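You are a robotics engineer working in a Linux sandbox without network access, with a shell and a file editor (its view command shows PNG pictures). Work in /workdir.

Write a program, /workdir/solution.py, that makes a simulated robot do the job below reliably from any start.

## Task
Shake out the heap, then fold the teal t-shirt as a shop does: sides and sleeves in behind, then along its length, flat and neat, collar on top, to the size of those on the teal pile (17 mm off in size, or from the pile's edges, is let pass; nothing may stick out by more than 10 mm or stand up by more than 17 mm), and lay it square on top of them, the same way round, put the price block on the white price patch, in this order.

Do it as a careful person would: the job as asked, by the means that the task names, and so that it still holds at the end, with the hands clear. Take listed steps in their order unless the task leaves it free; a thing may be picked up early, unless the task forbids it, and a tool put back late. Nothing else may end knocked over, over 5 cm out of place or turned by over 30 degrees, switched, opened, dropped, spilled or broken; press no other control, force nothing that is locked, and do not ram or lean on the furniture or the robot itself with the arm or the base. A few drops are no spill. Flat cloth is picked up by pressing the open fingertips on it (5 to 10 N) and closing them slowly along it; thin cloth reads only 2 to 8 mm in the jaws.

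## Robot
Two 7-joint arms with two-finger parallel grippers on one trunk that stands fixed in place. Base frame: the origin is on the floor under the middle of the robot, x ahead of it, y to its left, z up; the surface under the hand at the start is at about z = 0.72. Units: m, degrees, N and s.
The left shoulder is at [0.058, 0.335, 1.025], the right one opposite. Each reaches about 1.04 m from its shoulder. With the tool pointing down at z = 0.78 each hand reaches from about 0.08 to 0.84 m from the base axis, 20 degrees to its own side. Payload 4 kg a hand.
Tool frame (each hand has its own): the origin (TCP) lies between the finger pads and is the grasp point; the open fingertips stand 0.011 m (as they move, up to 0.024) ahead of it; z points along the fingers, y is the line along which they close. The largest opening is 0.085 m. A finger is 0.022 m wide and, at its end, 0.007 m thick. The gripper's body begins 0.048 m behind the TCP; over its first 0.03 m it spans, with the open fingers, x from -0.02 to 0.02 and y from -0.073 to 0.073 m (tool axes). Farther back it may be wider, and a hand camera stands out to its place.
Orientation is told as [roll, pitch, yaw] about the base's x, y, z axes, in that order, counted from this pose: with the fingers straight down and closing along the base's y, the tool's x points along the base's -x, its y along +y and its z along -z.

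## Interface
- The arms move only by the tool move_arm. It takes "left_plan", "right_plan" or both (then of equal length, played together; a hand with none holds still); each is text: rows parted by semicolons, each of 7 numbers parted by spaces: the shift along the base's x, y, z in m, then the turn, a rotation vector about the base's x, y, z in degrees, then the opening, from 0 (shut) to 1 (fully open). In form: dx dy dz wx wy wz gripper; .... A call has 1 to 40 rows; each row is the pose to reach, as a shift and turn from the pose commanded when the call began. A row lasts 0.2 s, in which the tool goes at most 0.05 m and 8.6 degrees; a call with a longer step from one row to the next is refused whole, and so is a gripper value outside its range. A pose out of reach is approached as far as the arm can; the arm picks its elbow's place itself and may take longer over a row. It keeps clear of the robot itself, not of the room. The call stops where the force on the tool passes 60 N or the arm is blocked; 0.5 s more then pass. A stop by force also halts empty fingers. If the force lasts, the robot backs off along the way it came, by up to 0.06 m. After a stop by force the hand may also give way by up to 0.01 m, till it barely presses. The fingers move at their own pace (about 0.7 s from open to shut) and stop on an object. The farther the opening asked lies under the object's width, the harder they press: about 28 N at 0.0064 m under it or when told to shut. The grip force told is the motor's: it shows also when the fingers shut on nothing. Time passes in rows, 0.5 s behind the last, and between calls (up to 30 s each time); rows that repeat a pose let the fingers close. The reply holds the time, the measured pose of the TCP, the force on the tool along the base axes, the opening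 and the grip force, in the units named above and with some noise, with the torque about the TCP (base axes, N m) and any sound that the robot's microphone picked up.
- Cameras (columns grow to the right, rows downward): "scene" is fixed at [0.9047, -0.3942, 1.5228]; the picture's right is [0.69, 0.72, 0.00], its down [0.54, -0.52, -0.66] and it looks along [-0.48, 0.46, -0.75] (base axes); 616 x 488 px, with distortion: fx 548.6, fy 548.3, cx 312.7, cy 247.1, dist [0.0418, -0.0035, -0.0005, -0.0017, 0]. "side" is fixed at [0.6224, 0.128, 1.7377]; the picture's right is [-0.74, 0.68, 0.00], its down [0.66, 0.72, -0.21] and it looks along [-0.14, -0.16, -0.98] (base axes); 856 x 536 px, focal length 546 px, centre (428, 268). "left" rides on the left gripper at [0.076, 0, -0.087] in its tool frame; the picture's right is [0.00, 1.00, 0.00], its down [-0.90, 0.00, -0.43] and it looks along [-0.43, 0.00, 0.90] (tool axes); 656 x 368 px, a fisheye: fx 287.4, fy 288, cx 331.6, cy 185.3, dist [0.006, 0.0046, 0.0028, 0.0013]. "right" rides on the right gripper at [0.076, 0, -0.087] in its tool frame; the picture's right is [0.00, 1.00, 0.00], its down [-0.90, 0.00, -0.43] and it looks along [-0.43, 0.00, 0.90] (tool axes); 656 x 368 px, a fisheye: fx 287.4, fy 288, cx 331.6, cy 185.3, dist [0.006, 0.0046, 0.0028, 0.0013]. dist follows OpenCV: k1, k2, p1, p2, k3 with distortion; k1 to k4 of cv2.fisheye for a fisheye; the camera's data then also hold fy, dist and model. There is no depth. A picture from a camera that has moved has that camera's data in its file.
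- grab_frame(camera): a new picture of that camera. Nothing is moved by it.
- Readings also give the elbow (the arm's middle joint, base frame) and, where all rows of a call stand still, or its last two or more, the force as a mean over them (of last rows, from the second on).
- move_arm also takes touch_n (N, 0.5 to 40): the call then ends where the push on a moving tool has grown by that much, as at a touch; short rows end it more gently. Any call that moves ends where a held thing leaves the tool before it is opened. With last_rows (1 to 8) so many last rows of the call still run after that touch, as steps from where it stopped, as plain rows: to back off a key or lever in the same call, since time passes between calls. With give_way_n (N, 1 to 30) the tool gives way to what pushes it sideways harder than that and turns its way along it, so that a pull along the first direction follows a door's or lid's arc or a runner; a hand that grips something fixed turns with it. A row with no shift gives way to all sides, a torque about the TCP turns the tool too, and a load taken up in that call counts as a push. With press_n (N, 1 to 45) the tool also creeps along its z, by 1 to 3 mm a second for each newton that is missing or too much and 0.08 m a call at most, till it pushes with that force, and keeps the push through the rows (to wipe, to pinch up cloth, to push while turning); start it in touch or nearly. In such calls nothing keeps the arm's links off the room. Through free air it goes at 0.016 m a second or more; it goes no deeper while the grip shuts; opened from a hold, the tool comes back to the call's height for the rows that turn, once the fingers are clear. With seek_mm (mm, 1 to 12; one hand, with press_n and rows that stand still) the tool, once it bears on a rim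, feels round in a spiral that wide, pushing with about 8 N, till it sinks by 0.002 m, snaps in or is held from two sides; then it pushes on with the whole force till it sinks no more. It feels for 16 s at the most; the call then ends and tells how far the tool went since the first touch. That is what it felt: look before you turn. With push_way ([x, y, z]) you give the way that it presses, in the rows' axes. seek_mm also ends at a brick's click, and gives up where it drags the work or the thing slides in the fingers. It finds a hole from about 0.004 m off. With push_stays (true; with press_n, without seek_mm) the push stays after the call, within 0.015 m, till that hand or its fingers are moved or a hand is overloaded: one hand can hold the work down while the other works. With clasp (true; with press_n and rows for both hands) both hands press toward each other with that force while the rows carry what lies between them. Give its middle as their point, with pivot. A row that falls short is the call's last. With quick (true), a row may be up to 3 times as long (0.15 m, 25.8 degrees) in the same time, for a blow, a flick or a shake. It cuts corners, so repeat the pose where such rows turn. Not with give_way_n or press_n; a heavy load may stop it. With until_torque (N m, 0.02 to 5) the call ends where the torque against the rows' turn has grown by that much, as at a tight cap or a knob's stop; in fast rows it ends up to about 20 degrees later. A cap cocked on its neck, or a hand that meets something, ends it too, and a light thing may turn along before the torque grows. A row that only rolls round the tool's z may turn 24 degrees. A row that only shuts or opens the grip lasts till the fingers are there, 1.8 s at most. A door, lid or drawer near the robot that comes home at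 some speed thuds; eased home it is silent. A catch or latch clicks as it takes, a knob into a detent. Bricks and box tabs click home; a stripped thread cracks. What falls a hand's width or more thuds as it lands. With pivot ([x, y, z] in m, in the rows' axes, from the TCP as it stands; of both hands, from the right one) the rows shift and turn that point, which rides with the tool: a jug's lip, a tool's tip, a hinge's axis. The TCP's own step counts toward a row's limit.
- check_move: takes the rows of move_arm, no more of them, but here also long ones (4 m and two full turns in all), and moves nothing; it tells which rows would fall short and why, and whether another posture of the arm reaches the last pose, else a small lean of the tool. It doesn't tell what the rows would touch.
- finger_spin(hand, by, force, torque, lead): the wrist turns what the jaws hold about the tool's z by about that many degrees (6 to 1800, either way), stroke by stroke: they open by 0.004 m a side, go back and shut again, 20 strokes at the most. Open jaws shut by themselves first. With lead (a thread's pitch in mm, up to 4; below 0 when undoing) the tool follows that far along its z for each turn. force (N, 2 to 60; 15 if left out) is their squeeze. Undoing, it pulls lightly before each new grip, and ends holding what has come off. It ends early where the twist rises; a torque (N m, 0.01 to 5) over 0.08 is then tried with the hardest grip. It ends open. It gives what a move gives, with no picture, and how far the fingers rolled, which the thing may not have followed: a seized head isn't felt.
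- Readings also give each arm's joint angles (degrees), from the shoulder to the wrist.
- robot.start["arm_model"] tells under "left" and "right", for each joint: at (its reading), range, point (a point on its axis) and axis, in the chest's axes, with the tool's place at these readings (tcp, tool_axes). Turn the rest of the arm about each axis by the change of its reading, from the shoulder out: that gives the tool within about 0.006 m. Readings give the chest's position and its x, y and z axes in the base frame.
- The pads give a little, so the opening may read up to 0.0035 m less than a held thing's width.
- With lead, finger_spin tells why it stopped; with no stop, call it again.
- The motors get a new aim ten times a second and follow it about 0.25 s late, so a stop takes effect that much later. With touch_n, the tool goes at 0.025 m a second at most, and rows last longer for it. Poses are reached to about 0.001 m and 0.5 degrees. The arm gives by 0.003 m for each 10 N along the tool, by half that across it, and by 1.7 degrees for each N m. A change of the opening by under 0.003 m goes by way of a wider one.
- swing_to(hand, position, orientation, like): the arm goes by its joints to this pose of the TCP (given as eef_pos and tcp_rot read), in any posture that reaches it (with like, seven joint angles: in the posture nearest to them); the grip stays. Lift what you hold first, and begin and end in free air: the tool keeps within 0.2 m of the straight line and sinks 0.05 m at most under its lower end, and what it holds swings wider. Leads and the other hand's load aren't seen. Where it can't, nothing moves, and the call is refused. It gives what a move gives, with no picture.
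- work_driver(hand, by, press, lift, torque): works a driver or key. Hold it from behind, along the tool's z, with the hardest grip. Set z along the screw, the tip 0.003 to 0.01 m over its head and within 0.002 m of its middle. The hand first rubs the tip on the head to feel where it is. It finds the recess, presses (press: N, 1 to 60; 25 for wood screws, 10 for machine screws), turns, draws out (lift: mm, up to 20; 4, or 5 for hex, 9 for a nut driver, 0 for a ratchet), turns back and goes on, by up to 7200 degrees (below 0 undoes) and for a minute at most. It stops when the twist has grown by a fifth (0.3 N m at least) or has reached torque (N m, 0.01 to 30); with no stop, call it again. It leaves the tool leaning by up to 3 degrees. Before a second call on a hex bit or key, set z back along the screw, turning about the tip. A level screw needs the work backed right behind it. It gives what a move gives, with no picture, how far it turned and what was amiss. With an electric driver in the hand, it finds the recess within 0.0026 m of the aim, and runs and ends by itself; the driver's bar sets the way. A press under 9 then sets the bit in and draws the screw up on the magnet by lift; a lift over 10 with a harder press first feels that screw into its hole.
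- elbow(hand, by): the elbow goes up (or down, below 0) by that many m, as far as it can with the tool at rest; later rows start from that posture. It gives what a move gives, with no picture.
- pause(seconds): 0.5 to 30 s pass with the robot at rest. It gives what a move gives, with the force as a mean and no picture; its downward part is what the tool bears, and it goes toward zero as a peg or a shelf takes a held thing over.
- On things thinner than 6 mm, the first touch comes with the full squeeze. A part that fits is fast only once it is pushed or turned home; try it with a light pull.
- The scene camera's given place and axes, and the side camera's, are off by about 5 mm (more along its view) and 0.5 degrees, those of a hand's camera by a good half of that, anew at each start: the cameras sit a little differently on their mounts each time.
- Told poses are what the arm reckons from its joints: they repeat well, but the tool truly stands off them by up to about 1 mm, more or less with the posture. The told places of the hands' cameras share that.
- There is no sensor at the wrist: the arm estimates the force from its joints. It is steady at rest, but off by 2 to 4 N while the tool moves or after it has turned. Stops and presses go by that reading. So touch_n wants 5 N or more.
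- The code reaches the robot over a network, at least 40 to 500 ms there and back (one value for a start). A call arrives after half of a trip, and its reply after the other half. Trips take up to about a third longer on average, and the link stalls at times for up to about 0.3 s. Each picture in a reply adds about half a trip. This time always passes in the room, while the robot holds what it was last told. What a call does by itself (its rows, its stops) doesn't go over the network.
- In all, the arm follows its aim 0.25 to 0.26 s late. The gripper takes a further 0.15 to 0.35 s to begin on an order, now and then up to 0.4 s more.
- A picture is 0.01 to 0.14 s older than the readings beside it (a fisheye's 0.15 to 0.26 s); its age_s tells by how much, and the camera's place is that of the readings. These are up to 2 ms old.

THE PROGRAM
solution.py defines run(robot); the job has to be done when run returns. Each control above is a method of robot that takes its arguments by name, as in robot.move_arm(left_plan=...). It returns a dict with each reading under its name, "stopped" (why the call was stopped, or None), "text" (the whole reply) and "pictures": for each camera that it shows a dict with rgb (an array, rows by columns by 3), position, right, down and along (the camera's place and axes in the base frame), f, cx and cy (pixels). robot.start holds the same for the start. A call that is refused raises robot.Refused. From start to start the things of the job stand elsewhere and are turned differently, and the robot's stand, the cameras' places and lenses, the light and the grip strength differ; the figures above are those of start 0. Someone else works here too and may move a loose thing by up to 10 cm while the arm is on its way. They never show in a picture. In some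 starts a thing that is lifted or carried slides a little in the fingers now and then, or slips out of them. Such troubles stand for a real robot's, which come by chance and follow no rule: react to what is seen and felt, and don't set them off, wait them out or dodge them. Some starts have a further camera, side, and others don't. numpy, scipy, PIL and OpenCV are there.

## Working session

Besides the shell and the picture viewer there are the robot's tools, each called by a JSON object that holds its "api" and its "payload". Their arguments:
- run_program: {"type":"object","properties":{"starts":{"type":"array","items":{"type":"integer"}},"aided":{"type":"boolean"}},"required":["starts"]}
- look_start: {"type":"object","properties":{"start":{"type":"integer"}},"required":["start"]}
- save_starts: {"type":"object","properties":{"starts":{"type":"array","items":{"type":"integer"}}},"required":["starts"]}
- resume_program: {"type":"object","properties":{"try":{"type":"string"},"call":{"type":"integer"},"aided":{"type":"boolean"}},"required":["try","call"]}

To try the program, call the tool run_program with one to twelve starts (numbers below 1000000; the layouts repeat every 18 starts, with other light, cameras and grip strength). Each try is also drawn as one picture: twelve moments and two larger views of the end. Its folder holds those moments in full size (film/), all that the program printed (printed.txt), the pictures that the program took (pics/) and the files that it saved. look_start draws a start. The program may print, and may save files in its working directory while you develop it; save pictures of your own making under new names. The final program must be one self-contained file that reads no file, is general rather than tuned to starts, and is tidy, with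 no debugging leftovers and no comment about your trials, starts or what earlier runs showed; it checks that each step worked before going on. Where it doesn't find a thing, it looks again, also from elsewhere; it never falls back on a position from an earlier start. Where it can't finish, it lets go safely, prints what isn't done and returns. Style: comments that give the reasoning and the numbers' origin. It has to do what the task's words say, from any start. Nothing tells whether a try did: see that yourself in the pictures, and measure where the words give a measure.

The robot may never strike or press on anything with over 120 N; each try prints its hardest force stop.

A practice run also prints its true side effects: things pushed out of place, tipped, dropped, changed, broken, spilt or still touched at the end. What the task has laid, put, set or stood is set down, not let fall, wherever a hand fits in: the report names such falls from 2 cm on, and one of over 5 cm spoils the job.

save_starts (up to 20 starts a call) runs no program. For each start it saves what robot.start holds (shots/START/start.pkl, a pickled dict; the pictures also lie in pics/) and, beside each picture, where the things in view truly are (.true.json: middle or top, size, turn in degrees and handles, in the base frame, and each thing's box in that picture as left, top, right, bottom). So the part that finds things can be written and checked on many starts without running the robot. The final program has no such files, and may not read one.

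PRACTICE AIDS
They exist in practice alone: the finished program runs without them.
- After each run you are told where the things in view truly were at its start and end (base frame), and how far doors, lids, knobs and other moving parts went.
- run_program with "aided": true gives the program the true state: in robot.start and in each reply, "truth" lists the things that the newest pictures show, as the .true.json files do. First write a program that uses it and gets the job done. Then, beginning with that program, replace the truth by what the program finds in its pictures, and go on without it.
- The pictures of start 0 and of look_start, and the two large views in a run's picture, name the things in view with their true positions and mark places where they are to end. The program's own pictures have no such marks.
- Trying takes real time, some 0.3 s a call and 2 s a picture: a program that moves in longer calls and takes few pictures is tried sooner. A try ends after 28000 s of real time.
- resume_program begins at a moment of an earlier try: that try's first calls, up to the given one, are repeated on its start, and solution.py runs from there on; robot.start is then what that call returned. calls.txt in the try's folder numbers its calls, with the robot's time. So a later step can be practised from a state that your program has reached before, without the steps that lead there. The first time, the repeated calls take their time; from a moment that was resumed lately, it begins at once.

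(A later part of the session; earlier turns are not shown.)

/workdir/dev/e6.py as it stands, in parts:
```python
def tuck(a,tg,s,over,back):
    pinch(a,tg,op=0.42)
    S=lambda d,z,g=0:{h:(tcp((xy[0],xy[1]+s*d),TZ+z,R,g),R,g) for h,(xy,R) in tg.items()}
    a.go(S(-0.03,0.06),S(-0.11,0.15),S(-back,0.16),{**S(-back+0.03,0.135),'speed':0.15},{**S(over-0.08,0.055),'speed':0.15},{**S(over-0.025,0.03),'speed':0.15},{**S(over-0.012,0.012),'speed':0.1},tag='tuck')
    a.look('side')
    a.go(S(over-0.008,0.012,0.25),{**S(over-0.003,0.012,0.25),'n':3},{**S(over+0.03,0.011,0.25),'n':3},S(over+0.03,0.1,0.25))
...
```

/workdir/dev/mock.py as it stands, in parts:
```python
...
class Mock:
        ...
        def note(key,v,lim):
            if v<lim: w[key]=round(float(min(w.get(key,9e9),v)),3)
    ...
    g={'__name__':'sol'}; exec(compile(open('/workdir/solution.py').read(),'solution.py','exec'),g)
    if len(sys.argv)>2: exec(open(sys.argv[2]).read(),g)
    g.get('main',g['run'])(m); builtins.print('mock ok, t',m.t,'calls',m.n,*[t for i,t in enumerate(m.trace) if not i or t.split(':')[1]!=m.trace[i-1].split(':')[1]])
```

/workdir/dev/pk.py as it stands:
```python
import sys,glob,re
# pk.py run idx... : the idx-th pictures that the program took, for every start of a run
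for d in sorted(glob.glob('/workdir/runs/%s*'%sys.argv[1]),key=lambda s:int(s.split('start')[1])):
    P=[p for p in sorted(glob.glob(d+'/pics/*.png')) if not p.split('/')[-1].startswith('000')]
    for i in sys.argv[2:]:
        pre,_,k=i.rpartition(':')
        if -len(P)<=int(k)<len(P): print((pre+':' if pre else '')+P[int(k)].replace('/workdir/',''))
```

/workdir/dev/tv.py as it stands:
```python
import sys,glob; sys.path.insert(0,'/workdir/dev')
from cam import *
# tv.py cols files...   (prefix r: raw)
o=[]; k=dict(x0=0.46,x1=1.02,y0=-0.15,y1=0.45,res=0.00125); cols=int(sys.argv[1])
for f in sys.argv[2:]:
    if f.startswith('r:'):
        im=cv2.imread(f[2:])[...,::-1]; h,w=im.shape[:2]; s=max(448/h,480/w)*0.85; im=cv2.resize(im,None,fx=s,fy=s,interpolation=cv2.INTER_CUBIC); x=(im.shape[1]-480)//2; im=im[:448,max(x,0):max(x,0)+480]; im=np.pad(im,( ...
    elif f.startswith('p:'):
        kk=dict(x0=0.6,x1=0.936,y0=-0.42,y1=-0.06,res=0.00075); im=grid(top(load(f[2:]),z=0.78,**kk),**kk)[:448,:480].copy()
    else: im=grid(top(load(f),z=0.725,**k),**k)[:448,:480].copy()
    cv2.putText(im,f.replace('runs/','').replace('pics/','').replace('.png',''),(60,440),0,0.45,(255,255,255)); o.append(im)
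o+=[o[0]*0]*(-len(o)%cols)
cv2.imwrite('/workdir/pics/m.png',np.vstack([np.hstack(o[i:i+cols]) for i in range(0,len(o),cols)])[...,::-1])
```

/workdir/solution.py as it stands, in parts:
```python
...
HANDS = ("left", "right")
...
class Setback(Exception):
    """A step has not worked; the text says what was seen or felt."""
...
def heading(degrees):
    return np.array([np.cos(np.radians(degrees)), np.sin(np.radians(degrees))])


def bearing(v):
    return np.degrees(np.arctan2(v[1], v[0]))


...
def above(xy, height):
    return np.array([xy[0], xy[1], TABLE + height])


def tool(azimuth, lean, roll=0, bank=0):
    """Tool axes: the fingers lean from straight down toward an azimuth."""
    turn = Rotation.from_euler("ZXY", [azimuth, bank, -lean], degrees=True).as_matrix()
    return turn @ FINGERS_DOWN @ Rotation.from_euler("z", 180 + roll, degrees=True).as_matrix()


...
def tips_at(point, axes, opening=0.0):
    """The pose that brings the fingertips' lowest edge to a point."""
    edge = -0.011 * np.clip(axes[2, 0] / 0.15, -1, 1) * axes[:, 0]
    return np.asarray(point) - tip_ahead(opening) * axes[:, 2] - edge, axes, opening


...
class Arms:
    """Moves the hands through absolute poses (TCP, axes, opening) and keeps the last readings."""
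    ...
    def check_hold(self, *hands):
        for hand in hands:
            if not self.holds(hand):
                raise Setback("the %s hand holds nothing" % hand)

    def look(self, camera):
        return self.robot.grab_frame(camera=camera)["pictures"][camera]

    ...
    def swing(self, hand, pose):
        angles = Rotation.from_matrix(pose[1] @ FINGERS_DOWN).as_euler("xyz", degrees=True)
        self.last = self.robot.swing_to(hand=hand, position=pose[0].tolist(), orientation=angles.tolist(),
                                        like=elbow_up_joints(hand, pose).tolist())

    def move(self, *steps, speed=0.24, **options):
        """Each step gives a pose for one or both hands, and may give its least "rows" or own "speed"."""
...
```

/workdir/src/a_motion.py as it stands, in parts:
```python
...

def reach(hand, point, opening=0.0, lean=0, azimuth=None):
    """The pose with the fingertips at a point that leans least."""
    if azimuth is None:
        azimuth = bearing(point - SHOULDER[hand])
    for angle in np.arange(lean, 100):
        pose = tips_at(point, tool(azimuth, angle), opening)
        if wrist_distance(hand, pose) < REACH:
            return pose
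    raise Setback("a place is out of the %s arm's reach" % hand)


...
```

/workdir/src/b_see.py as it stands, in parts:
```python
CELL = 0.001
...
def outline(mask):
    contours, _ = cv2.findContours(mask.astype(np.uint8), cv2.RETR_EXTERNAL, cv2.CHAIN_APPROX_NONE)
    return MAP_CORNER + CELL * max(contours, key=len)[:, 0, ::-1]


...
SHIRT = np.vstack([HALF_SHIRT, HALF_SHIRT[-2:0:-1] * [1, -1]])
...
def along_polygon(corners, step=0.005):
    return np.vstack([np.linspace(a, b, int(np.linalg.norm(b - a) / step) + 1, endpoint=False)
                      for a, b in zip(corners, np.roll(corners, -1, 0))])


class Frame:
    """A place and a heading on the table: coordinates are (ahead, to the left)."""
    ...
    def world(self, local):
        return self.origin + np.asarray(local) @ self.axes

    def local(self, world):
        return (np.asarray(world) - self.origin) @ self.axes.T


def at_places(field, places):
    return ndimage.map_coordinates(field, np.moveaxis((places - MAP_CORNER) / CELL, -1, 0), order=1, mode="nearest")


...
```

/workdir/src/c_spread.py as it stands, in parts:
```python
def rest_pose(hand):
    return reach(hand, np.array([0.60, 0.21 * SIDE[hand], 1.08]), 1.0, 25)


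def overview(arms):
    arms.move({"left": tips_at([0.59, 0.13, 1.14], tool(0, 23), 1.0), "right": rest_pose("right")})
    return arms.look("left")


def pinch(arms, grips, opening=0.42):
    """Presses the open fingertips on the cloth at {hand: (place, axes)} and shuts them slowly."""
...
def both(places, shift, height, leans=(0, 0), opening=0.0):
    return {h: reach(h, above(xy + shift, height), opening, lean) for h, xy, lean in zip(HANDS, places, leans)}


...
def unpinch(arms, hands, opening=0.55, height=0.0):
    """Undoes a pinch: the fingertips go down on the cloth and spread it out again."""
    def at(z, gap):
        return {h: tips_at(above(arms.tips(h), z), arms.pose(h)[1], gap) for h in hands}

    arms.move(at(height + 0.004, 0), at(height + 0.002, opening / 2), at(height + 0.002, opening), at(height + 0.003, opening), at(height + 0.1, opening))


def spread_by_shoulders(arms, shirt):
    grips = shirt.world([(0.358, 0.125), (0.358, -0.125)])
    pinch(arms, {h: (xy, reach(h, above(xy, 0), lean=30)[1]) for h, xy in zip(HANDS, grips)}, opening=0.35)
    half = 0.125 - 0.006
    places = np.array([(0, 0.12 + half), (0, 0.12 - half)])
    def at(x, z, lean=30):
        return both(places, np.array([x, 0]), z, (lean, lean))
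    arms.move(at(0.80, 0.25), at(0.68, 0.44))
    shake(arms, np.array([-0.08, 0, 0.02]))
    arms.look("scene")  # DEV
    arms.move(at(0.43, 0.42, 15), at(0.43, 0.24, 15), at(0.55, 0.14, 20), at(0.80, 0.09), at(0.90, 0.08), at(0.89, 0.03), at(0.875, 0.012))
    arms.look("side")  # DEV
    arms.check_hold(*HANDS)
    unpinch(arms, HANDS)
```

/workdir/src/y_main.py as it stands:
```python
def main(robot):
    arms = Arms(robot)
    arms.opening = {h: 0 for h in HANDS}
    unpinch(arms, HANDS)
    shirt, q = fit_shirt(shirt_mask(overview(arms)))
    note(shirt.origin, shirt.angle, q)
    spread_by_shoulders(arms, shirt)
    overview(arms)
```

View /workdir/pics/m.png

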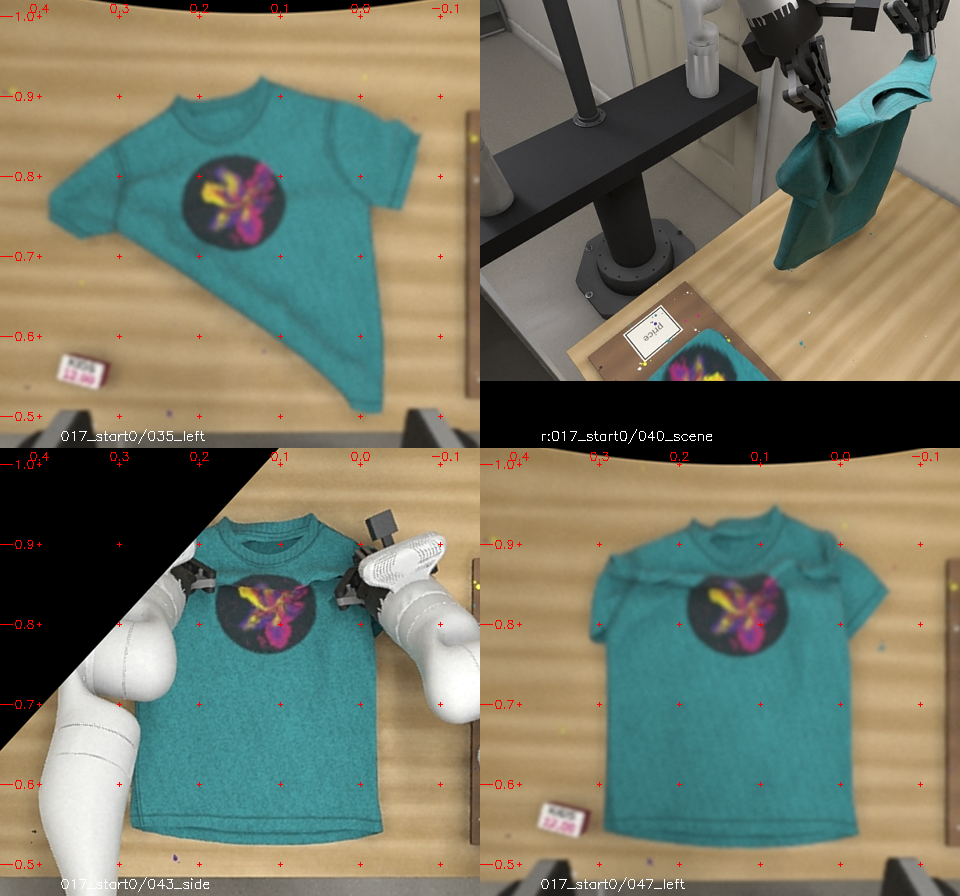

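```bash
cd /workdir; cat runs/013_start0/log.txt 2>/dev/null| cut -c1-200 | head -60; ls runs/013_start0/pics | grep png | tr '\n' ' '; python3 dev/tv.py 4 $(python3 dev/pk.py 013 2 5 r:6 r:7 r:8 r:9 p:11 r:12)
```

```text
go             real 2 t 76.1 stop None []
      left [0.7993, 0.2492, 0.9014] [-0.2, 19.8, 180.0] F [-0.7, 3.0, -4.5] w 0.0359 0.0 el [0.3931, 0.2809, 1.2772] q [9.2, 53.1, 5.1, 52.5, -1.9, 54.8, -6.1]
      right [0.5201, 0.0498, 0.9003] [0.1, 19.9, -175.0] F [-1.4, 0.2, -0.8] w 0.0359 0.1 el [0.2061, -0.122, 1.3599] q [56.2, 36.9, 16.5, 87.1, 4.0, 41.7, -41.9]
pinch          real 65 t 87.0 stop None []
      left [0.837, 0.2197, 0.7481] [0.0, 30.1, 175.9] F [-0.3, 2.5, -2.2] w 0.0027 28.1 el [0.4339, 0.2649, 1.2058] q [10.7, 64.5, 3.9, 62.7, -1.6, 22.9, -4.5]
      right [0.5209, 0.2185, 0.7486] [-0.5, 45.3, -168.1] F [-2.8, -1.5, 4.8] w 0.0048 4.5 el [0.0982, 0.061, 1.175] q [85.5, 68.5, 41.0, 82.6, 9.6, 11.2, -73.1]
tuck           real 99 t 92.2 stop None []
      left [0.8389, 0.2371, 0.7567] [0.3, 30.1, 176.2] F [-0.9, 2.9, -3.4] w 0.0027 27.8 el [0.434, 0.281, 1.212] q [8.3, 63.5, 2.4, 63.0, -1.0, 23.4, -3.1]
      right [0.5208, 0.2336, 0.7539] [0.4, 44.6, -167.9] F [-1.9, -1.7, 0.3] w 0.0032 27.7 el [0.1, 0.062, 1.1722] q [85.2, 68.9, 41.0, 78.2, 5.5, 15.9, -68.8]
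   truth {'name': 'teal t-shirt', 'centre': [0.706, 0.123, 0.727], 'corners': [[0.806, -0.07, 0.73], [0.882, 0.242, 0.737], [0.527, 0.25, 0.721], [0.508, -0.006, 0.736]], 'top_z': 0.753, 'own_corners'
go             real 118 t 95.7 stop None []
      left [0.8374, 0.2791, 0.846] [-0.1, 29.7, 176.0] F [-1.0, 2.3, -4.5] w 0.0208 0.1 el [0.4071, 0.3131, 1.262] q [3.7, 55.7, 0.2, 62.1, -0.5, 32.5, 0.7]
      right [0.5214, 0.277, 0.8443] [0.0, 45.0, -168.1] F [-1.5, -1.7, -0.4] w 0.0212 0.0 el [0.1091, 0.0421, 1.2159] q [83.6, 62.5, 38.3, 68.1, 8.6, 29.6, -66.2]
go             real 121 t 98.9 stop None []
      left [0.6604, 0.2204, 1.0496] [0.0, 25.2, 169.4] F [-1.8, 2.6, -3.4] w 0.0853 0.1 el [0.233, 0.3081, 1.4079] q [8.9, 24.5, -1.9, 79.9, 1.0, 50.4, -0.4]
      right [0.5492, -0.0787, 1.0] [-0.1, 25.2, -152.8] F [-1.3, -1.6, 1.0] w 0.0853 0.1 el [0.185, -0.273, 1.422] q [26.8, 19.1, -0.1, 97.8, -0.2, 37.9, 0.4]
go             real 124 t 100.9 stop None []
      left [0.6695, 0.1013, 1.0307] [0.2, 25.0, -179.7] F [-1.3, 2.2, -4.2] w 0.0853 0.0 el [0.2599, 0.229, 1.381] q [28.3, 32.0, 5.3, 70.9, 8.8, 54.5, -28.3]
      right [0.549, -0.0788, 1.0] [-0.1, 25.2, -152.8] F [-1.2, -0.1, -0.9] w 0.0853 0.0 el [0.185, -0.273, 1.422] q [26.8, 19.1, -0.1, 97.8, -0.2, 37.9, 0.4]
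   truth {'name': 'teal t-shirt', 'centre': [0.705, 0.127, 0.727], 'corners': [[0.807, -0.064, 0.73], [0.881, 0.256, 0.726], [0.525, 0.267, 0.723], [0.502, 0.004, 0.731]], 'top_z': 0.752, 'own_corners
go             real 128 t 103.4 stop None []
      left [0.6701, 0.198, 1.0292] [-0.5, 24.9, 179.7] F [-0.8, 2.0, -4.0] w 0.0853 0.1 el [0.2478, 0.2751, 1.3969] q [17.8, 27.7, 3.8, 78.3, 6.2, 50.1, -17.6]
      right [0.5495, -0.0796, 0.9996] [-0.1, 25.2, -152.8] F [-1.6, -1.0, 0.0] w 0.0853 0.0 el [0.186, -0.273, 1.422] q [26.7, 19.2, -0.2, 97.8, -0.3, 37.9, 0.5]
   truth {'name': 'teal t-shirt', 'centre': [0.705, 0.127, 0.727], 'corners': [[0.807, -0.064, 0.73], [0.881, 0.256, 0.726], [0.525, 0.267, 0.723], [0.502, 0.004, 0.731]], 'top_z': 0.752, 'own_corners
edges [(0.535, np.float64(0.045999999999999985), np.float64(0.26499999999999996)), (0.6, np.float64(-0.0020000000000000018), np.float64(0.23900000000000005)), (0.7, np.float64(-0.006000000000000005), 
go             real 132 t 105.9 stop None []
      left [0.7998, 0.0999, 0.8997] [0.0, 29.7, -179.8] F [-1.5, 2.3, -4.4] w 0.0359 0.1 el [0.3678, 0.197, 1.2779] q [24.3, 52.9, 6.9, 57.7, 7.5, 42.1, -26.0]
      right [0.5203, 0.0004, 0.9] [0.1, 20.0, -175.0] F [-2.5, -1.0, -0.4] w 0.0363 0.0 el [0.2089, -0.1548, 1.378] q [51.0, 32.8, 13.7, 94.6, 6.9, 37.1, -40.4]
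pinch          real 192 t 116.4 stop None []
      left [0.8373, 0.0695, 0.7481] [0.0, 30.3, 176.0] F [-1.1, 0.7, -1.5] w 0.0053 3.9 el [0.4241, 0.1751, 1.1689] q [23.9, 69.9, 6.0, 49.4, 7.3, 32.1, -24.4]
      right [0.5324, 0.0732, 0.7488] [-0.2, 30.2, -168.0] F [-0.5, -0.5, 2.7] w 0.0053 3.0 el [0.2178, -0.032, 1.276] q [63.1, 53.0, 22.5, 98.5, 10.8, 6.9, -51.3]
tuck           real 225 t 121.1 stop None []
      left [0.8385, 0.0813, 0.7582] [0.2, 29.9, 176.1] F [-1.5, 4.0, -3.0] w 0.0048 2.6 el [0.423, 0.1819, 1.1769] q [22.9, 68.7, 6.3, 50.1, 5.4, 32.8, -22.0]
      right [0.5331, 0.0838, 0.7568] [0.1, 29.9, -167.9] F [-1.8, -1.2, 0.2] w 0.0032 28.2 el [0.216, -0.0328, 1.2782] q [63.3, 52.6, 22.0, 96.3, 10.6, 10.0, -51.1]
   truth {'name': 'teal t-shirt', 'centre': [0.707, 0.156, 0.729], 'corners': [[0.879, 0.068, 0.741], [0.892, 0.242, 0.729], [0.53, 0.268, 0.727], [0.493, 0.077, 0.734]], 'top_z': 0.749, 'own_corners'
go             real 242 t 123.8 stop None []
      left [0.8371, 0.039, 0.8461] [0.0, 30.0, 175.9] F [-1.0, 2.5, -5.0] w 0.0208 0.0 el [0.4039, 0.1661, 1.203] q [26.3, 64.9, 7.2, 41.6, 5.2, 45.6, -23.4]
      right [0.5325, 0.0421, 0.8466] [0.0, 29.9, -167.9] F [-1.0, -0.9, -0.9] w 0.0212 0.0 el [0.2001, -0.0988, 1.3479] q [59.9, 39.6, 20.6, 101.2, 12.5, 16.4, -45.8]
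go             real 246 t 126.6 stop None []
      left [0.6605, 0.2205, 1.0493] [-0.2, 25.2, 169.4] F [-0.9, 1.4, -4.2] w 0.0853 0.1 el [0.2341, 0.3092, 1.4079] q [8.7, 24.6, -2.3, 79.9, 1.5, 50.4, -0.7]
      right [0.5501, -0.0793, 0.9995] [0.1, 25.1, -153.2] F [-1.1, -1.3, 0.2] w 0.0853 0.1 el [0.1899, -0.2791, 1.4219] q [23.4, 19.5, -4.9, 97.5, 3.4, 38.1, -3.1]
go             real 248 t 128.8 stop None []
      left [0.6696, 0.0999, 1.0301] [0.2, 24.9, -179.9] F [-1.5, 3.6, -4.5] w 0.0853 0.0 el [0.261, 0.229, 1.3799] q [28.1, 32.2, 4.8, 70.5, 9.1, 54.8, -28.5]
      right [0.5501, -0.0795, 0.9995] [0.1, 25.1, -153.2] F [-2.1, -0.5, 1.1] w 0.0853 0.1 el [0.1899, -0.28, 1.422] q [23.4, 19.4, -4.9, 97.5, 3.4, 38.0, -3.0]
   truth {'name': 'teal t-shirt', 'centre': [0.707, 0.146, 0.728], 'corners': [[0.904, 0.068, 0.726], [0.892, 0.227, 0.73], [0.529, 0.267, 0.723], [0.49, 0.077, 0.73]], 'top_z': 0.744, 'own_corners': 
go             real 251 t 131.1 stop None []
      left [0.6702, 0.199, 1.0309] [0.2, 24.9, -179.9] F [0.0, 3.5, -4.0] w 0.0853 0.0 el [0.2481, 0.278, 1.3983] q [17.0, 27.5, 3.1, 78.4, 5.9, 50.1, -17.5]
      right [0.5501, -0.0797, 0.9994] [0.1, 25.1, -153.2] F [-2.1, -0.8, 0.3] w 0.0853 0.0 el [0.1899, -0.28, 1.422] q [23.4, 19.4, -4.9, 97.5, 3.4, 38.0, -3.0]
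   truth {'name': 'teal t-shirt', 'centre': [0.707, 0.146, 0.728], 'corners': [[0.904, 0.068, 0.726], [0.892, 0.227, 0.73], [0.529, 0.267, 0.723], [0.49, 0.077, 0.73]], 'top_z': 0.744, 'own_corners': 
edges [(0.535, np.float64(0.059), np.float64(0.26599999999999996)), (0.6, np.float64(0.063), np.float64(0.23200000000000004)), (0.7, np.float64(0.061), np.float64(0.23200000000000004)), (0.8, np.float
go             real 257 t 135.6 stop None []
      left [0.6195, 0.2511, 0.9496] [-0.2, -14.0, -90.1] F [-0.6, 2.8, -2.7] w 0.0473 0.0 el [0.3239, 0.297, 1.3509] q [8.3, 39.0, 15.1, 70.8, -24.3, 73.8, -78.8]
      right [0.6005, -0.001, 0.9514] [-0.1, 13.8, -89.9] F [-1.0, -0.7, 0.6] w 0.0473 0.1 el [0.3557, -0.26, 1.3159] q [14.4, 46.6, -24.7, 59.0, 6.1, 70.1, 57.6]
pinch          real 333 t 146.5 stop None []
      left [0.6848, 0.2048, 0.7492] [0.3, -13.9, -89.8] F [-0.2, 3.2, 2.3] w 0.0076 4.5 el [0.4238, 0.2709, 1.228] q [10.0, 61.0, 12.0, 64.5, -29.3, 57.2, -77.9]
      right [0.6855, 0.0884, 0.7508] [0.6, 14.0, -90.1] F [-2.0, -0.1, 4.0] w 0.0076 8.8 el [0.4341, -0.1659, 1.1239] q [24.5, 76.6, -20.6, 29.1, 8.6, 67.9, 58.9]
go             real 353 t 148.6 stop None []
      left [0.6762, 0.2137, 1.0357] [20.1, -12.4, -94.7] F [-0.7, -0.1, -3.3] w 0.0044 27.6 el [0.2681, 0.284, 1.3879] q [13.9, 30.2, 15.7, 73.1, -24.0, 59.5, -80.1]
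      right [0.6741, 0.0792, 1.0335] [19.8, 12.4, -85.3] F [-0.7, 1.9, -1.0] w 0.0067 7.4 el [0.3351, -0.195, 1.314] q [27.3, 46.9, -17.1, 43.9, 13.9, 67.3, 53.1]
   truth {'name': 'teal t-shirt', 'centre': [0.687, 0.15, 0.922], 'corners': [[0.725, 0.049, 0.829], [0.745, 0.239, 0.835], [0.662, 0.254, 0.856], [0.643, 0.07, 0.859]], 'top_z': 1.032, 'own_corners':
041_right.png 047_side.png 052_left.png 054_left.png 060_side.png 065_left.png 068_left.png 073_scene.png 074_left.png 076_left.png 078_left.png 084_right.png 086_right.png 088_left.png 
```

View /workdir/pics/m.png

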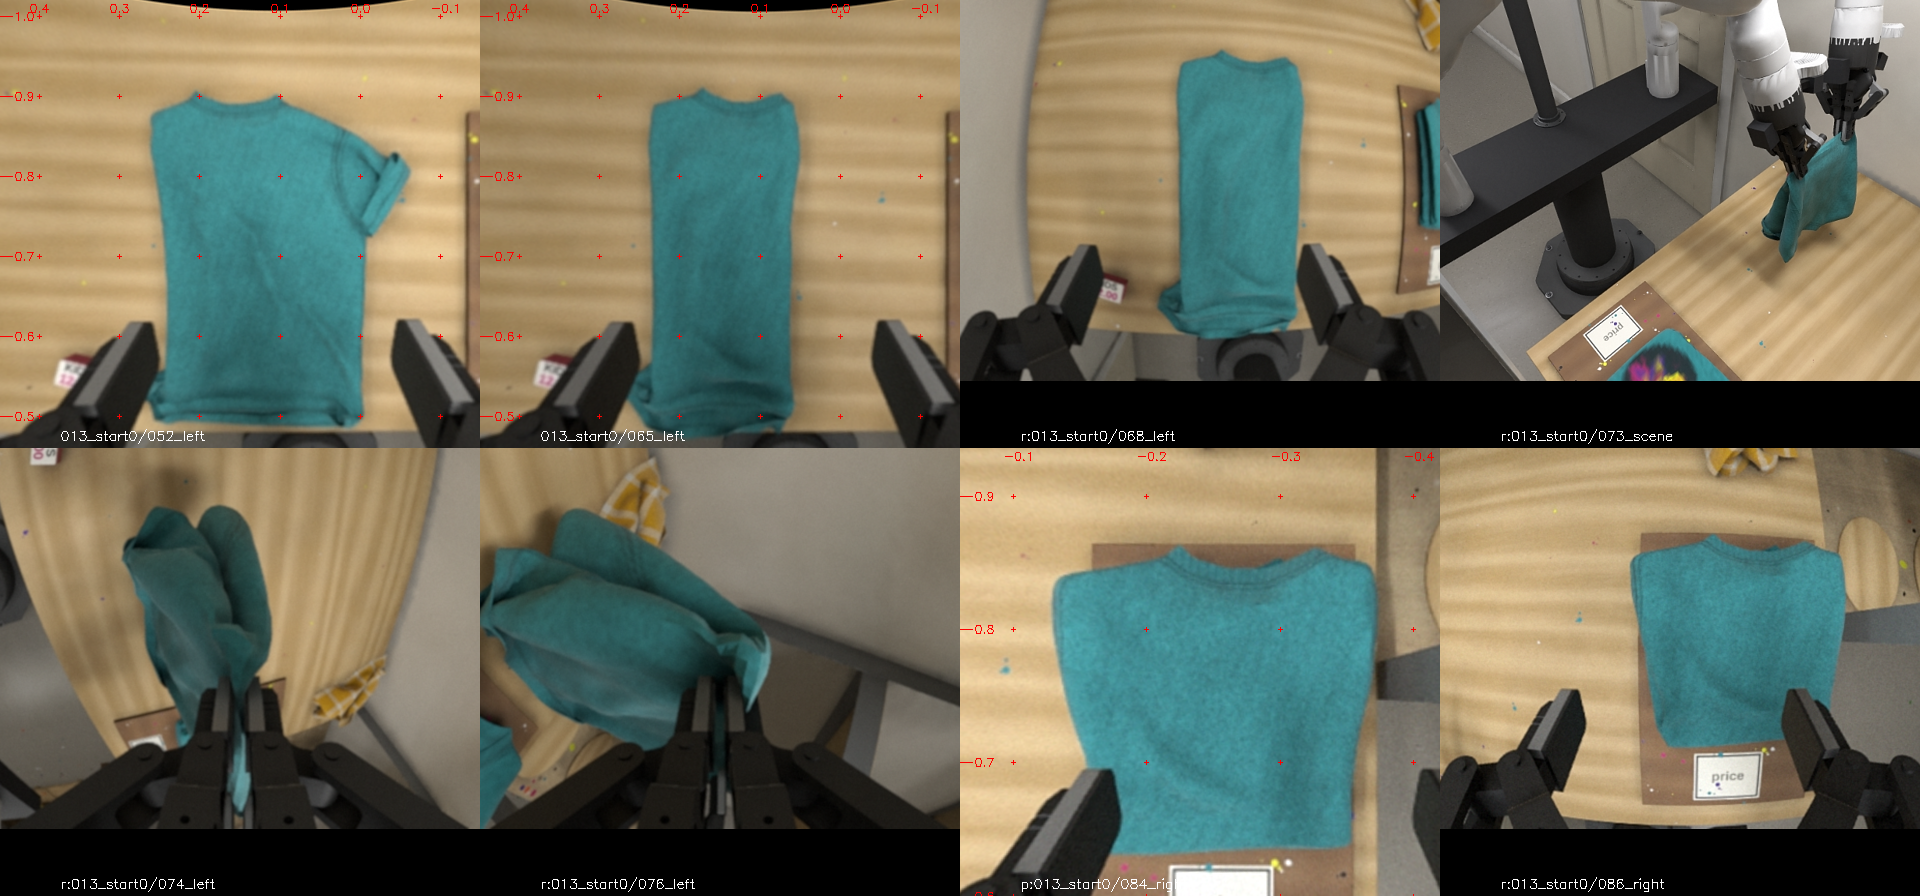

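```bash
cd /workdir; python3 - <<'E'
s=open('src/c_spread.py').read()
s=s.replace('''at(0.80, 0.09), at(0.90, 0.08), at(0.89, 0.03), at(0.875, 0.012))''','''at(0.70, 0.06, 50), at(0.855, 0.045, 55), at(0.865, 0.012, 50))''')
s=s.replace("(0, 0.12 + half), (0, 0.12 - half)","(0, 0.10 + half), (0, 0.10 - half)")
open('src/c_spread.py','w').write(s)
s=open('src/b_see.py').read()
s+='''def edges(mask, frame, ahead):
    """The left and the right edge of a mask, so far along a frame."""
    rim = frame.local(outline(mask))
    across = rim[np.abs(rim[:, 0] - ahead) < 0.004, 1]
    if not len(across):
        raise Setback("the shirt is shorter than it should be")
    return across.max(), across.min()


def fit_body(mask, guess):
    """Fits hem, sides and collar to a shirt that lies open: its frame, and the share that fits."""
    gap = np.where(mask, ndimage.distance_transform_edt(mask), -ndimage.distance_transform_edt(~mask)) * CELL
    edge = along_polygon(SHIRT)
    edge = edge[(edge[:, 0] < 0.17) | (edge[:, 0] > 0.385)]

    def misses(x):
        return at_places(gap, Frame(x[:2], x[2]).world(edge))

    best = (*guess.origin, guess.angle)
    for scale in (0.03, 0.005):
        best = optimize.least_squares(misses, best, loss="cauchy", f_scale=scale, x_scale=[0.01, 0.01, 3]).x
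    return Frame(best[:2], best[2]), np.mean(np.abs(misses(best)) < 0.012)


'''
open('src/b_see.py','w').write(s)
open('src/d_fold.py','w').write('''def tuck(arms, side, shoulder, hem, pull=0.0):
    """Folds one side in behind, along the line through a place at the shoulder and one at the hem."""
    angle = bearing(shoulder - hem)
    outward = heading(angle + 90 * side)
    places = {"left": shoulder, "right": hem}

    def axes(hand, bank):
        if hand == "left":
            return tool(angle - 4, 35, bank=-side * bank)
        return tool(angle + 10, 42 if side > 0 else 30, bank=-side * bank)

    def at(out, height, bank=0, opening=0.0, **pace):
        return {**{h: tips_at(above(xy + out * outward, height), axes(h, bank), opening) for h, xy in places.items()}, **pace}

    arms.move({"left": at(0, 0.2, opening=0.42)["left"], "right": tips_at(above((hem[0], 0), 0.18), tool(5, 25), 0.42)})
    pinch(arms, {h: (xy, axes(h, 0)) for h, xy in places.items()})
    arms.move(at(-0.03, 0.06), at(-0.11, 0.15), at(-0.20, 0.165))
    arms.look("scene")  # DEV
    arms.move(at(-0.17, 0.135, speed=0.15), at(pull - 0.08, 0.055, 15, speed=0.15), at(pull - 0.025, 0.025, 25, speed=0.15),
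              at(pull - 0.012, 0.011, 25, speed=0.1))
    arms.check_hold(*HANDS)
    arms.move(at(pull - 0.010, 0.011, 25, 0.25), at(pull - 0.005, 0.011, 25, 0.25, rows=3), at(pull + 0.025, 0.013, 25, 0.25, rows=2),
              at(pull + 0.025, 0.12, 0, 0.25))
    arms.move({"right": tips_at(above((hem[0], -0.05), 0.2), tool(5, 25), 1.0)})


''')
open('src/y_main.py','w').write('''def main(robot):
    arms = Arms(robot)
    arms.opening = {h: 0 for h in HANDS}
    half = 0.125 - 0.006
    places = np.array([(0, 0.10 + half), (0, 0.10 - half)])
    def at(x, z, lean=30):
        return both(places, np.array([x, 0]), z, (lean, lean))
    arms.move(at(0.43, 0.42, 15), at(0.43, 0.24, 15), at(0.55, 0.14, 20), at(0.70, 0.06, 50), at(0.855, 0.045, 55), at(0.865, 0.012, 50))
    unpinch(arms, HANDS)
    mask = shirt_mask(overview(arms))
    shirt, q = fit_body(mask, Frame((0.51, 0.10), 0))
    note(shirt.origin, shirt.angle, q, [np.round(edges(mask, shirt, x), 3) for x in (0.035, 0.1, 0.2)])
    tuck(arms, 1, *shirt.world([(0.355, 0.088), (0.035, 0.088)]), 0.015)
    mask = shirt_mask(overview(arms))
    note([np.round(edges(mask, shirt, x), 3) for x in (0.035, 0.1, 0.2, 0.3, 0.355)])
    tuck(arms, -1, *shirt.world([(x, edges(mask, shirt, x)[0] - 0.178) for x in (0.355, 0.035)]))
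    mask = shirt_mask(overview(arms))
    note([np.round(edges(mask, shirt, x), 3) for x in (0.035, 0.1, 0.2, 0.3, 0.355)])
    arms.look("side")
''')
E
cat src/[a-z]_*.py > solution.py
cat > /tmp/patch.py <<'E'
shirt_mask=lambda p:None
fit_shirt=lambda m:(Frame((0.52,0.10),11),1)
fit_body=lambda m,g:(g,1)
edges=lambda m,f,x:(0.1,-0.085)
for h in HANDS: Arms(m).swing(h,rest_pose(h)) if 0 else None
E
sed -i 's/^    if len(sys.argv)>2: exec/    if os.environ.get("RESUME"):\n        a=g["Arms"](m); [a.swing(h,g["rest_pose"](h)) for h in HANDS]; m.start=m.reply(); m.n=0; m.t=0\n    if len(sys.argv)>2: exec/' dev/mock.py; sed -i '$d' /tmp/patch.py
RESUME=1 python3 dev/mock.py 3 /tmp/patch.py; tail -14 runs/017_start0/calls.txt
```

```text
call 10 ['main:500', 'tuck:483'] rows 10 {'arms': 0.04} {'left': [12, 56, 10, 61, -10, 29, 2], 'right': [70, 53, 16, 74, 38, 33, -82]}
call 16 ['main:503', 'tuck:478'] rows 7 {'arms': 0.014} {'left': [12, 53, 8, 58, -7, 34, -1], 'right': [57, 51, -2, 60, 30, 52, -63]}
call 18 ['main:503', 'tuck:480'] rows 11 {'arms': 0.019, 'left joint4': 1.752} {'left': [34, 91, 35, 4, 4, 66, -30], 'right': [39, 50, 11, 114, 37, -26, -70]}
call 19 ['main:503', 'tuck:483'] rows 10 {'left joint4': -32.864, 'arms': 0.015, 'left short': -0.017} {'left': [16, 88, 62, -31, -44, 79, -39], 'right': [44, 35, 4, 104, 42, 20, -69]}
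call 21 ['main:504', 'overview:355'] rows 9 {'left joint4': -67.47} {'left': [1, 65, 43, -65, -67, 133, -58], 'right': [-3, 18, -22, 83, 9, 56, -7]}
mock ok, t 40.699999999999996 calls 23 1:0.0/0.0 2:0.6/0.6 3:1.0/1.0 5:0.4/0.4 6:0.0/0.0 10:0.2/0.2 11:0.2/1.0 12:1.0/1.0 14:0.4/0.4 15:0.0/0.0 19:0.2/0.2 20:0.2/1.0 21:1.0/1.0
20 55.2 s grab_frame
21 59.9 s move_arm
22 61.9 s move_arm
23 64.6 s move_arm
24 64.7 s grab_frame
25 77.7 s move_arm
26 80.5 s move_arm
27 82.7 s move_arm
28 82.8 s grab_frame
29 88.8 s move_arm
30 88.9 s grab_frame
31 91.8 s move_arm
32 95.0 s move_arm
33 95.2 s grab_frame
```

```bash
cd /workdir; python3 - <<'E'
s=open('src/a_motion.py').read()
s=s.replace("def reach(hand, point, opening=0.0, lean=0, azimuth=None):","def reach(hand, point, opening=0.0, lean=0, azimuth=None, bank=0):").replace("tool(azimuth, angle), opening)","tool(azimuth, angle, bank=bank), opening)")
open('src/a_motion.py','w').write(s)
s=open('src/d_fold.py').read()
s=s.replace("tool(angle - 4, 35, bank=-side * bank)","tool(angle - 4, 30, bank=-bank) if side > 0 else tool(angle - 14, 42, bank=bank)").replace("42 if side > 0 else 30","45")
open('src/d_fold.py','w').write(s)
E
cat src/[a-z]_*.py > solution.py;RESUME=1 python3 dev/mock.py 3 /tmp/patch.py
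```

```text
call 7 ['main:500', 'tuck:478'] rows 7 {'left jump': -20.746, 'left short': -0.004, 'left joint4': -1.326} {'left': [27, 77, 25, 1, -13, 73, -23], 'right': [83, 39, 53, 118, 56, -5, -95]}
call 10 ['main:500', 'tuck:483'] rows 10 {'arms': 0.03} {'left': [13, 59, 15, 52, -15, 40, 4], 'right': [74, 54, 20, 76, 41, 30, -88]}
call 15 ['tuck:477', 'pinch:364'] rows 11 {'right jump': -29.568} {'left': [28, 70, 13, 57, -12, 13, -4], 'right': [88, 70, 60, 115, 40, -25, -103]}
call 18 ['main:503', 'tuck:480'] rows 11 {'arms': 0.026} {'left': [46, 79, 44, 50, -9, 25, -17], 'right': [79, 76, 61, 124, 27, -60, -106]}
call 19 ['main:503', 'tuck:483'] rows 10 {'arms': 0.016} {'left': [33, 63, 21, 52, -19, 26, -2], 'right': [90, 56, 69, 119, 65, -23, -115]}
call 20 ['main:503', 'tuck:485'] rows 3 {'right jump': -39.83, 'arms': 0.039} {'right': [80, 45, 74, 100, 128, -47, -166]}
mock ok, t 40.9 calls 23 1:0.0/0.0 2:0.6/0.6 3:1.0/1.0 5:0.4/0.4 6:0.0/0.0 10:0.2/0.2 11:0.2/1.0 12:1.0/1.0 14:0.4/0.4 15:0.0/0.0 19:0.2/0.2 20:0.2/1.0 21:1.0/1.0
```

```bash
cd /workdir; cat > src/d_fold.py <<'E'
def tuck(arms, side, shoulder, hem, pull=0.0):
    """Folds one side in behind, along the line through a place at the shoulder and one at the hem."""
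    angle = bearing(shoulder - hem)
    outward = heading(angle + 90 * side)

    def at(out, height, opening=0.0, **pace):
        return {"left": reach("left", above(shoulder + out * outward, height), opening, 30, angle - 8),
                "right": reach("right", above(hem + out * outward, height), opening, 40 if side > 0 else 30, angle + 12), **pace}

    arms.move({"left": at(0, 0.2, 0.42)["left"], "right": tips_at(above((hem[0], 0), 0.18), tool(5, 25), 0.42)})
    pinch(arms, {"left": (shoulder, at(0, 0)["left"][1]), "right": (hem, at(0, 0)["right"][1])})
    arms.move(at(-0.03, 0.06), at(-0.11, 0.15), at(-0.20, 0.165))
    arms.look("scene")  # DEV
    arms.move(at(-0.17, 0.135), at(pull - 0.08, 0.055), at(pull - 0.025, 0.03), at(pull - 0.012, 0.012), speed=0.15)
    arms.check_hold(*HANDS)
    arms.move(at(pull - 0.008, 0.012, 0.25), at(pull - 0.003, 0.012, 0.25, rows=3), at(pull + 0.025, 0.014, 0.25, rows=3),
              at(pull + 0.025, 0.1, 0.25), {"left": at(0, 0.2, 1.0)["left"], "right": tips_at(above((hem[0], -0.05), 0.2), tool(5, 25), 1.0)})


E
cat src/[a-z]_*.py > solution.py;RESUME=1 python3 dev/mock.py 3 /tmp/patch.py
```

```text
call 15 ['main:496', 'tuck:473'] rows 7 {'arms': 0.014} {'left': [10, 56, 6, 48, -7, 46, 4], 'right': [56, 50, -4, 61, 32, 51, -62]}
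call 17 ['main:496', 'tuck:475'] rows 11 {'arms': 0.023} {'left': [27, 74, 14, 39, -6, 37, -15], 'right': [56, 50, 17, 103, 44, 6, -79]}
mock ok, t 39.3 calls 21 1:0.0/0.0 2:0.6/0.6 3:1.0/1.0 5:0.4/0.4 6:0.0/0.0 10:1.0/1.0 13:0.4/0.4 14:0.0/0.0 18:1.0/1.0
```

{"api": "resume_program", "payload": {"try": "runs/017_start0", "call": 27, "aided": true}}

```text
start 0: the program ran to its end; ended at 144 s after 21 calls; force stops 0; side effects: none; picture: runs/018_start0/film.png
truly, at the start (base frame, m): teal t-shirt middle [0.745, 0.146, 0.752], its own corners (two of the hem, then the upper outer ends) [[0.666, 0.141, 0.721], [0.738, 0.151, 0.721], [0.794, 0.048, 0.721], [0.69, 0.223, 0.721]], the middle of its top edge [0.829, 0.124, 0.725], 20% lying open; price block middle [0.563, 0.337, 0.735], turned -105.0 degrees; white price patch top [0.568, -0.25, 0.729], turned -90.0 degrees; market board middle [0.703, -0.251, 0.724], turned -90.0 degrees; folded teal t-shirt middle [0.751, -0.254, 0.76], turned -89.0 degrees; folded teal t-shirt middle [0.749, -0.251, 0.739], turned -92.0 degrees
truly, at the end (base frame, m): teal t-shirt middle [0.721, 0.148, 0.73], its own corners (two of the hem, then the upper outer ends) [[0.497, 0.183, 0.722], [0.511, 0.144, 0.722], [0.831, 0.193, 0.726], [0.802, 0.095, 0.721]], the middle of its top edge [0.901, 0.124, 0.722], 48% lying open; price block middle [0.563, 0.337, 0.735], turned -105.0 degrees; white price patch top [0.568, -0.25, 0.729], turned -90.0 degrees; folded teal t-shirt middle [0.751, -0.254, 0.76], turned -89.0 degrees; folded teal t-shirt middle [0.749, -0.251, 0.739], turned -92.0 degrees; market board middle [0.703, -0.251, 0.724], turned -90.0 degrees
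```

```bash
cd /workdir; cut -d@ -f1 runs/018_start0/log.txt; python3 dev/tv.py 3 $(python3 dev/pk.py 018 0 r:1 2 r:3 4 5)
```

```text
#1 move_  real 201 t 88.9  | l [0.854, 0.22, 0.756] w3.2 g4 F[-2, 3, -4] | r [0.855, -0.024, 0.754] w2.1 g28 F[-2, 0, 0] 
#2 move_ unpinch real 213 t 91.7  | l [0.856, 0.22, 0.841] w46.4 g0 F[-1, 2, -3] | r [0.856, -0.023, 0.842] w46.8 g0 F[-1, -2, 0] 
#3 move_ overview real 215 t 95.0  | l [0.596, 0.13, 1.155] w84.8 g0 F[0, 4, -5] | r [0.606, -0.208, 1.095] w85.3 g0 F[-1, -1, 0] 
#4 look left overview ([[0.497, 0.262, 0.731], [0.483, -0.033, 0.725], [0.771, -0.08, 0.721], [0.772, 0.241, 0.721]], 'neck', [0.903, 0.104, 0.722], 'top', 0.753, 'open', 0.87)
[0.47725311 0.12195014] -1.935851208378466 0.7204301075268817 [array([ 0.154, -0.156]), array([ 0.154, -0.151]), array([ 0.155, -0.147])]
#5 move_ tuck real 220 t 97.6  | l [0.833, 0.197, 0.946] w35.7 g0 F[-1, 2, -4] | r [0.516, -0.0, 0.925] w35.9 g0 F[-1, -1, 1] 
#6 move_ tuck/pinch real 258 t 106.8  | l [0.833, 0.199, 0.758] w4.4 g5 F[-1, 2, -6] | r [0.507, 0.208, 0.758] w4.0 g7 F[-1, -2, -1] 
#7 move_ tuck real 271 t 108.9  | l [0.825, -0.002, 0.911] w4.4 g5 F[-1, 2, -4] | r [0.501, 0.008, 0.91] w4.0 g7 F[-2, -2, -1] 
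#8 look scene tuck ([[0.488, 0.024, 0.849], [0.49, -0.023, 0.725], [0.771, -0.08, 0.721], [0.814, 0.043, 0.773]], 'neck', [0.9, 0.016, 0.818], 'top', 0.906, 'open', 0.24)
#9 move_ tuck real 292 t 112.1  | l [0.833, 0.201, 0.758] w4.4 g5 F[-3, 3, -4] | r [0.509, 0.211, 0.756] w4.0 g8 F[-2, -1, 0] 
#10 move_ tuck real 305 t 116.8  | l [0.838, 0.198, 0.934] w85.3 g0 F[0, 2, -4] | r [0.52, -0.05, 0.936] w84.8 g0 F[-1, 0, 0] 
#11 move_ overview real 309 t 119.6  | l [0.597, 0.129, 1.154] w85.3 g0 F[-2, 3, -4] | r [0.606, -0.209, 1.092] w84.8 g0 F[-3, -1, 1] 
#12 look left overview ([[0.494, 0.185, 0.722], [0.489, -0.021, 0.725], [0.771, -0.08, 0.721], [0.802, 0.097, 0.721]], 'neck', [0.903, 0.123, 0.722], 'top', 0.745, 'open', 0.73)
[array([ 0.11 , -0.145]), array([ 0.11 , -0.138]), array([ 0.113, -0.133]), array([ 0.113, -0.197]), array([ 0.116, -0.163])]
#13 move_ tuck real 314 t 122.9  | l [0.828, 0.049, 0.946] w35.9 g0 F[-1, 3, -5] | r [0.51, -0.0, 0.928] w35.3 g0 F[-3, 0, 0] 
#14 move_ tuck/pinch real 365 t 131.6  | l [0.827, 0.048, 0.758] w3.2 g28 F[-1, 4, -5] | r [0.507, 0.052, 0.758] w2.3 g5 F[-2, -1, -1] 
#15 move_ tuck real 381 t 133.7  | l [0.83, 0.248, 0.911] w3.2 g28 F[-2, 3, -4] | r [0.51, 0.253, 0.91] w2.3 g5 F[-1, -1, 1] 
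#16 look scene tuck ([[0.497, 0.183, 0.722], [0.512, 0.227, 0.805], [0.83, 0.216, 0.737], [0.802, 0.096, 0.721]], 'neck', [0.898, 0.234, 0.815], 'top', 0.9, 'open', 0.35)
#17 move_ tuck real 407 t 136.9  | l [0.829, 0.062, 0.758] w3.2 g28 F[-2, 3, -5] | r [0.508, 0.064, 0.758] w2.3 g5 F[-2, 0, 0] 
#18 move_ tuck real 423 t 140.5  | l [0.834, 0.047, 0.935] w85.3 g0 F[0, 3, -3] | r [0.515, -0.049, 0.935] w85.3 g0 F[-3, -1, 0] 
#19 move_ overview real 424 t 142.8  | l [0.596, 0.13, 1.154] w85.3 g0 F[-1, 3, -4] | r [0.606, -0.209, 1.094] w85.3 g0 F[0, 0, 0] 
#20 look left overview ([[0.497, 0.183, 0.722], [0.511, 0.144, 0.722], [0.831, 0.193, 0.726], [0.802, 0.095, 0.721]], 'neck', [0.901, 0.124, 0.722], 'top', 0.752, 'open', 0.48)
[array([ 0.109, -0.06 ]), array([ 0.11 , -0.057]), array([ 0.11 , -0.052]), array([ 0.11 , -0.057]), array([ 0.111, -0.065])]
#21 look side  ([[0.497, 0.183, 0.722], [0.511, 0.144, 0.722], [0.831, 0.193, 0.726], [0.802, 0.095, 0.721]], 'neck', [0.901, 0.124, 0.722], 'top', 0.752, 'open', 0.48)
```

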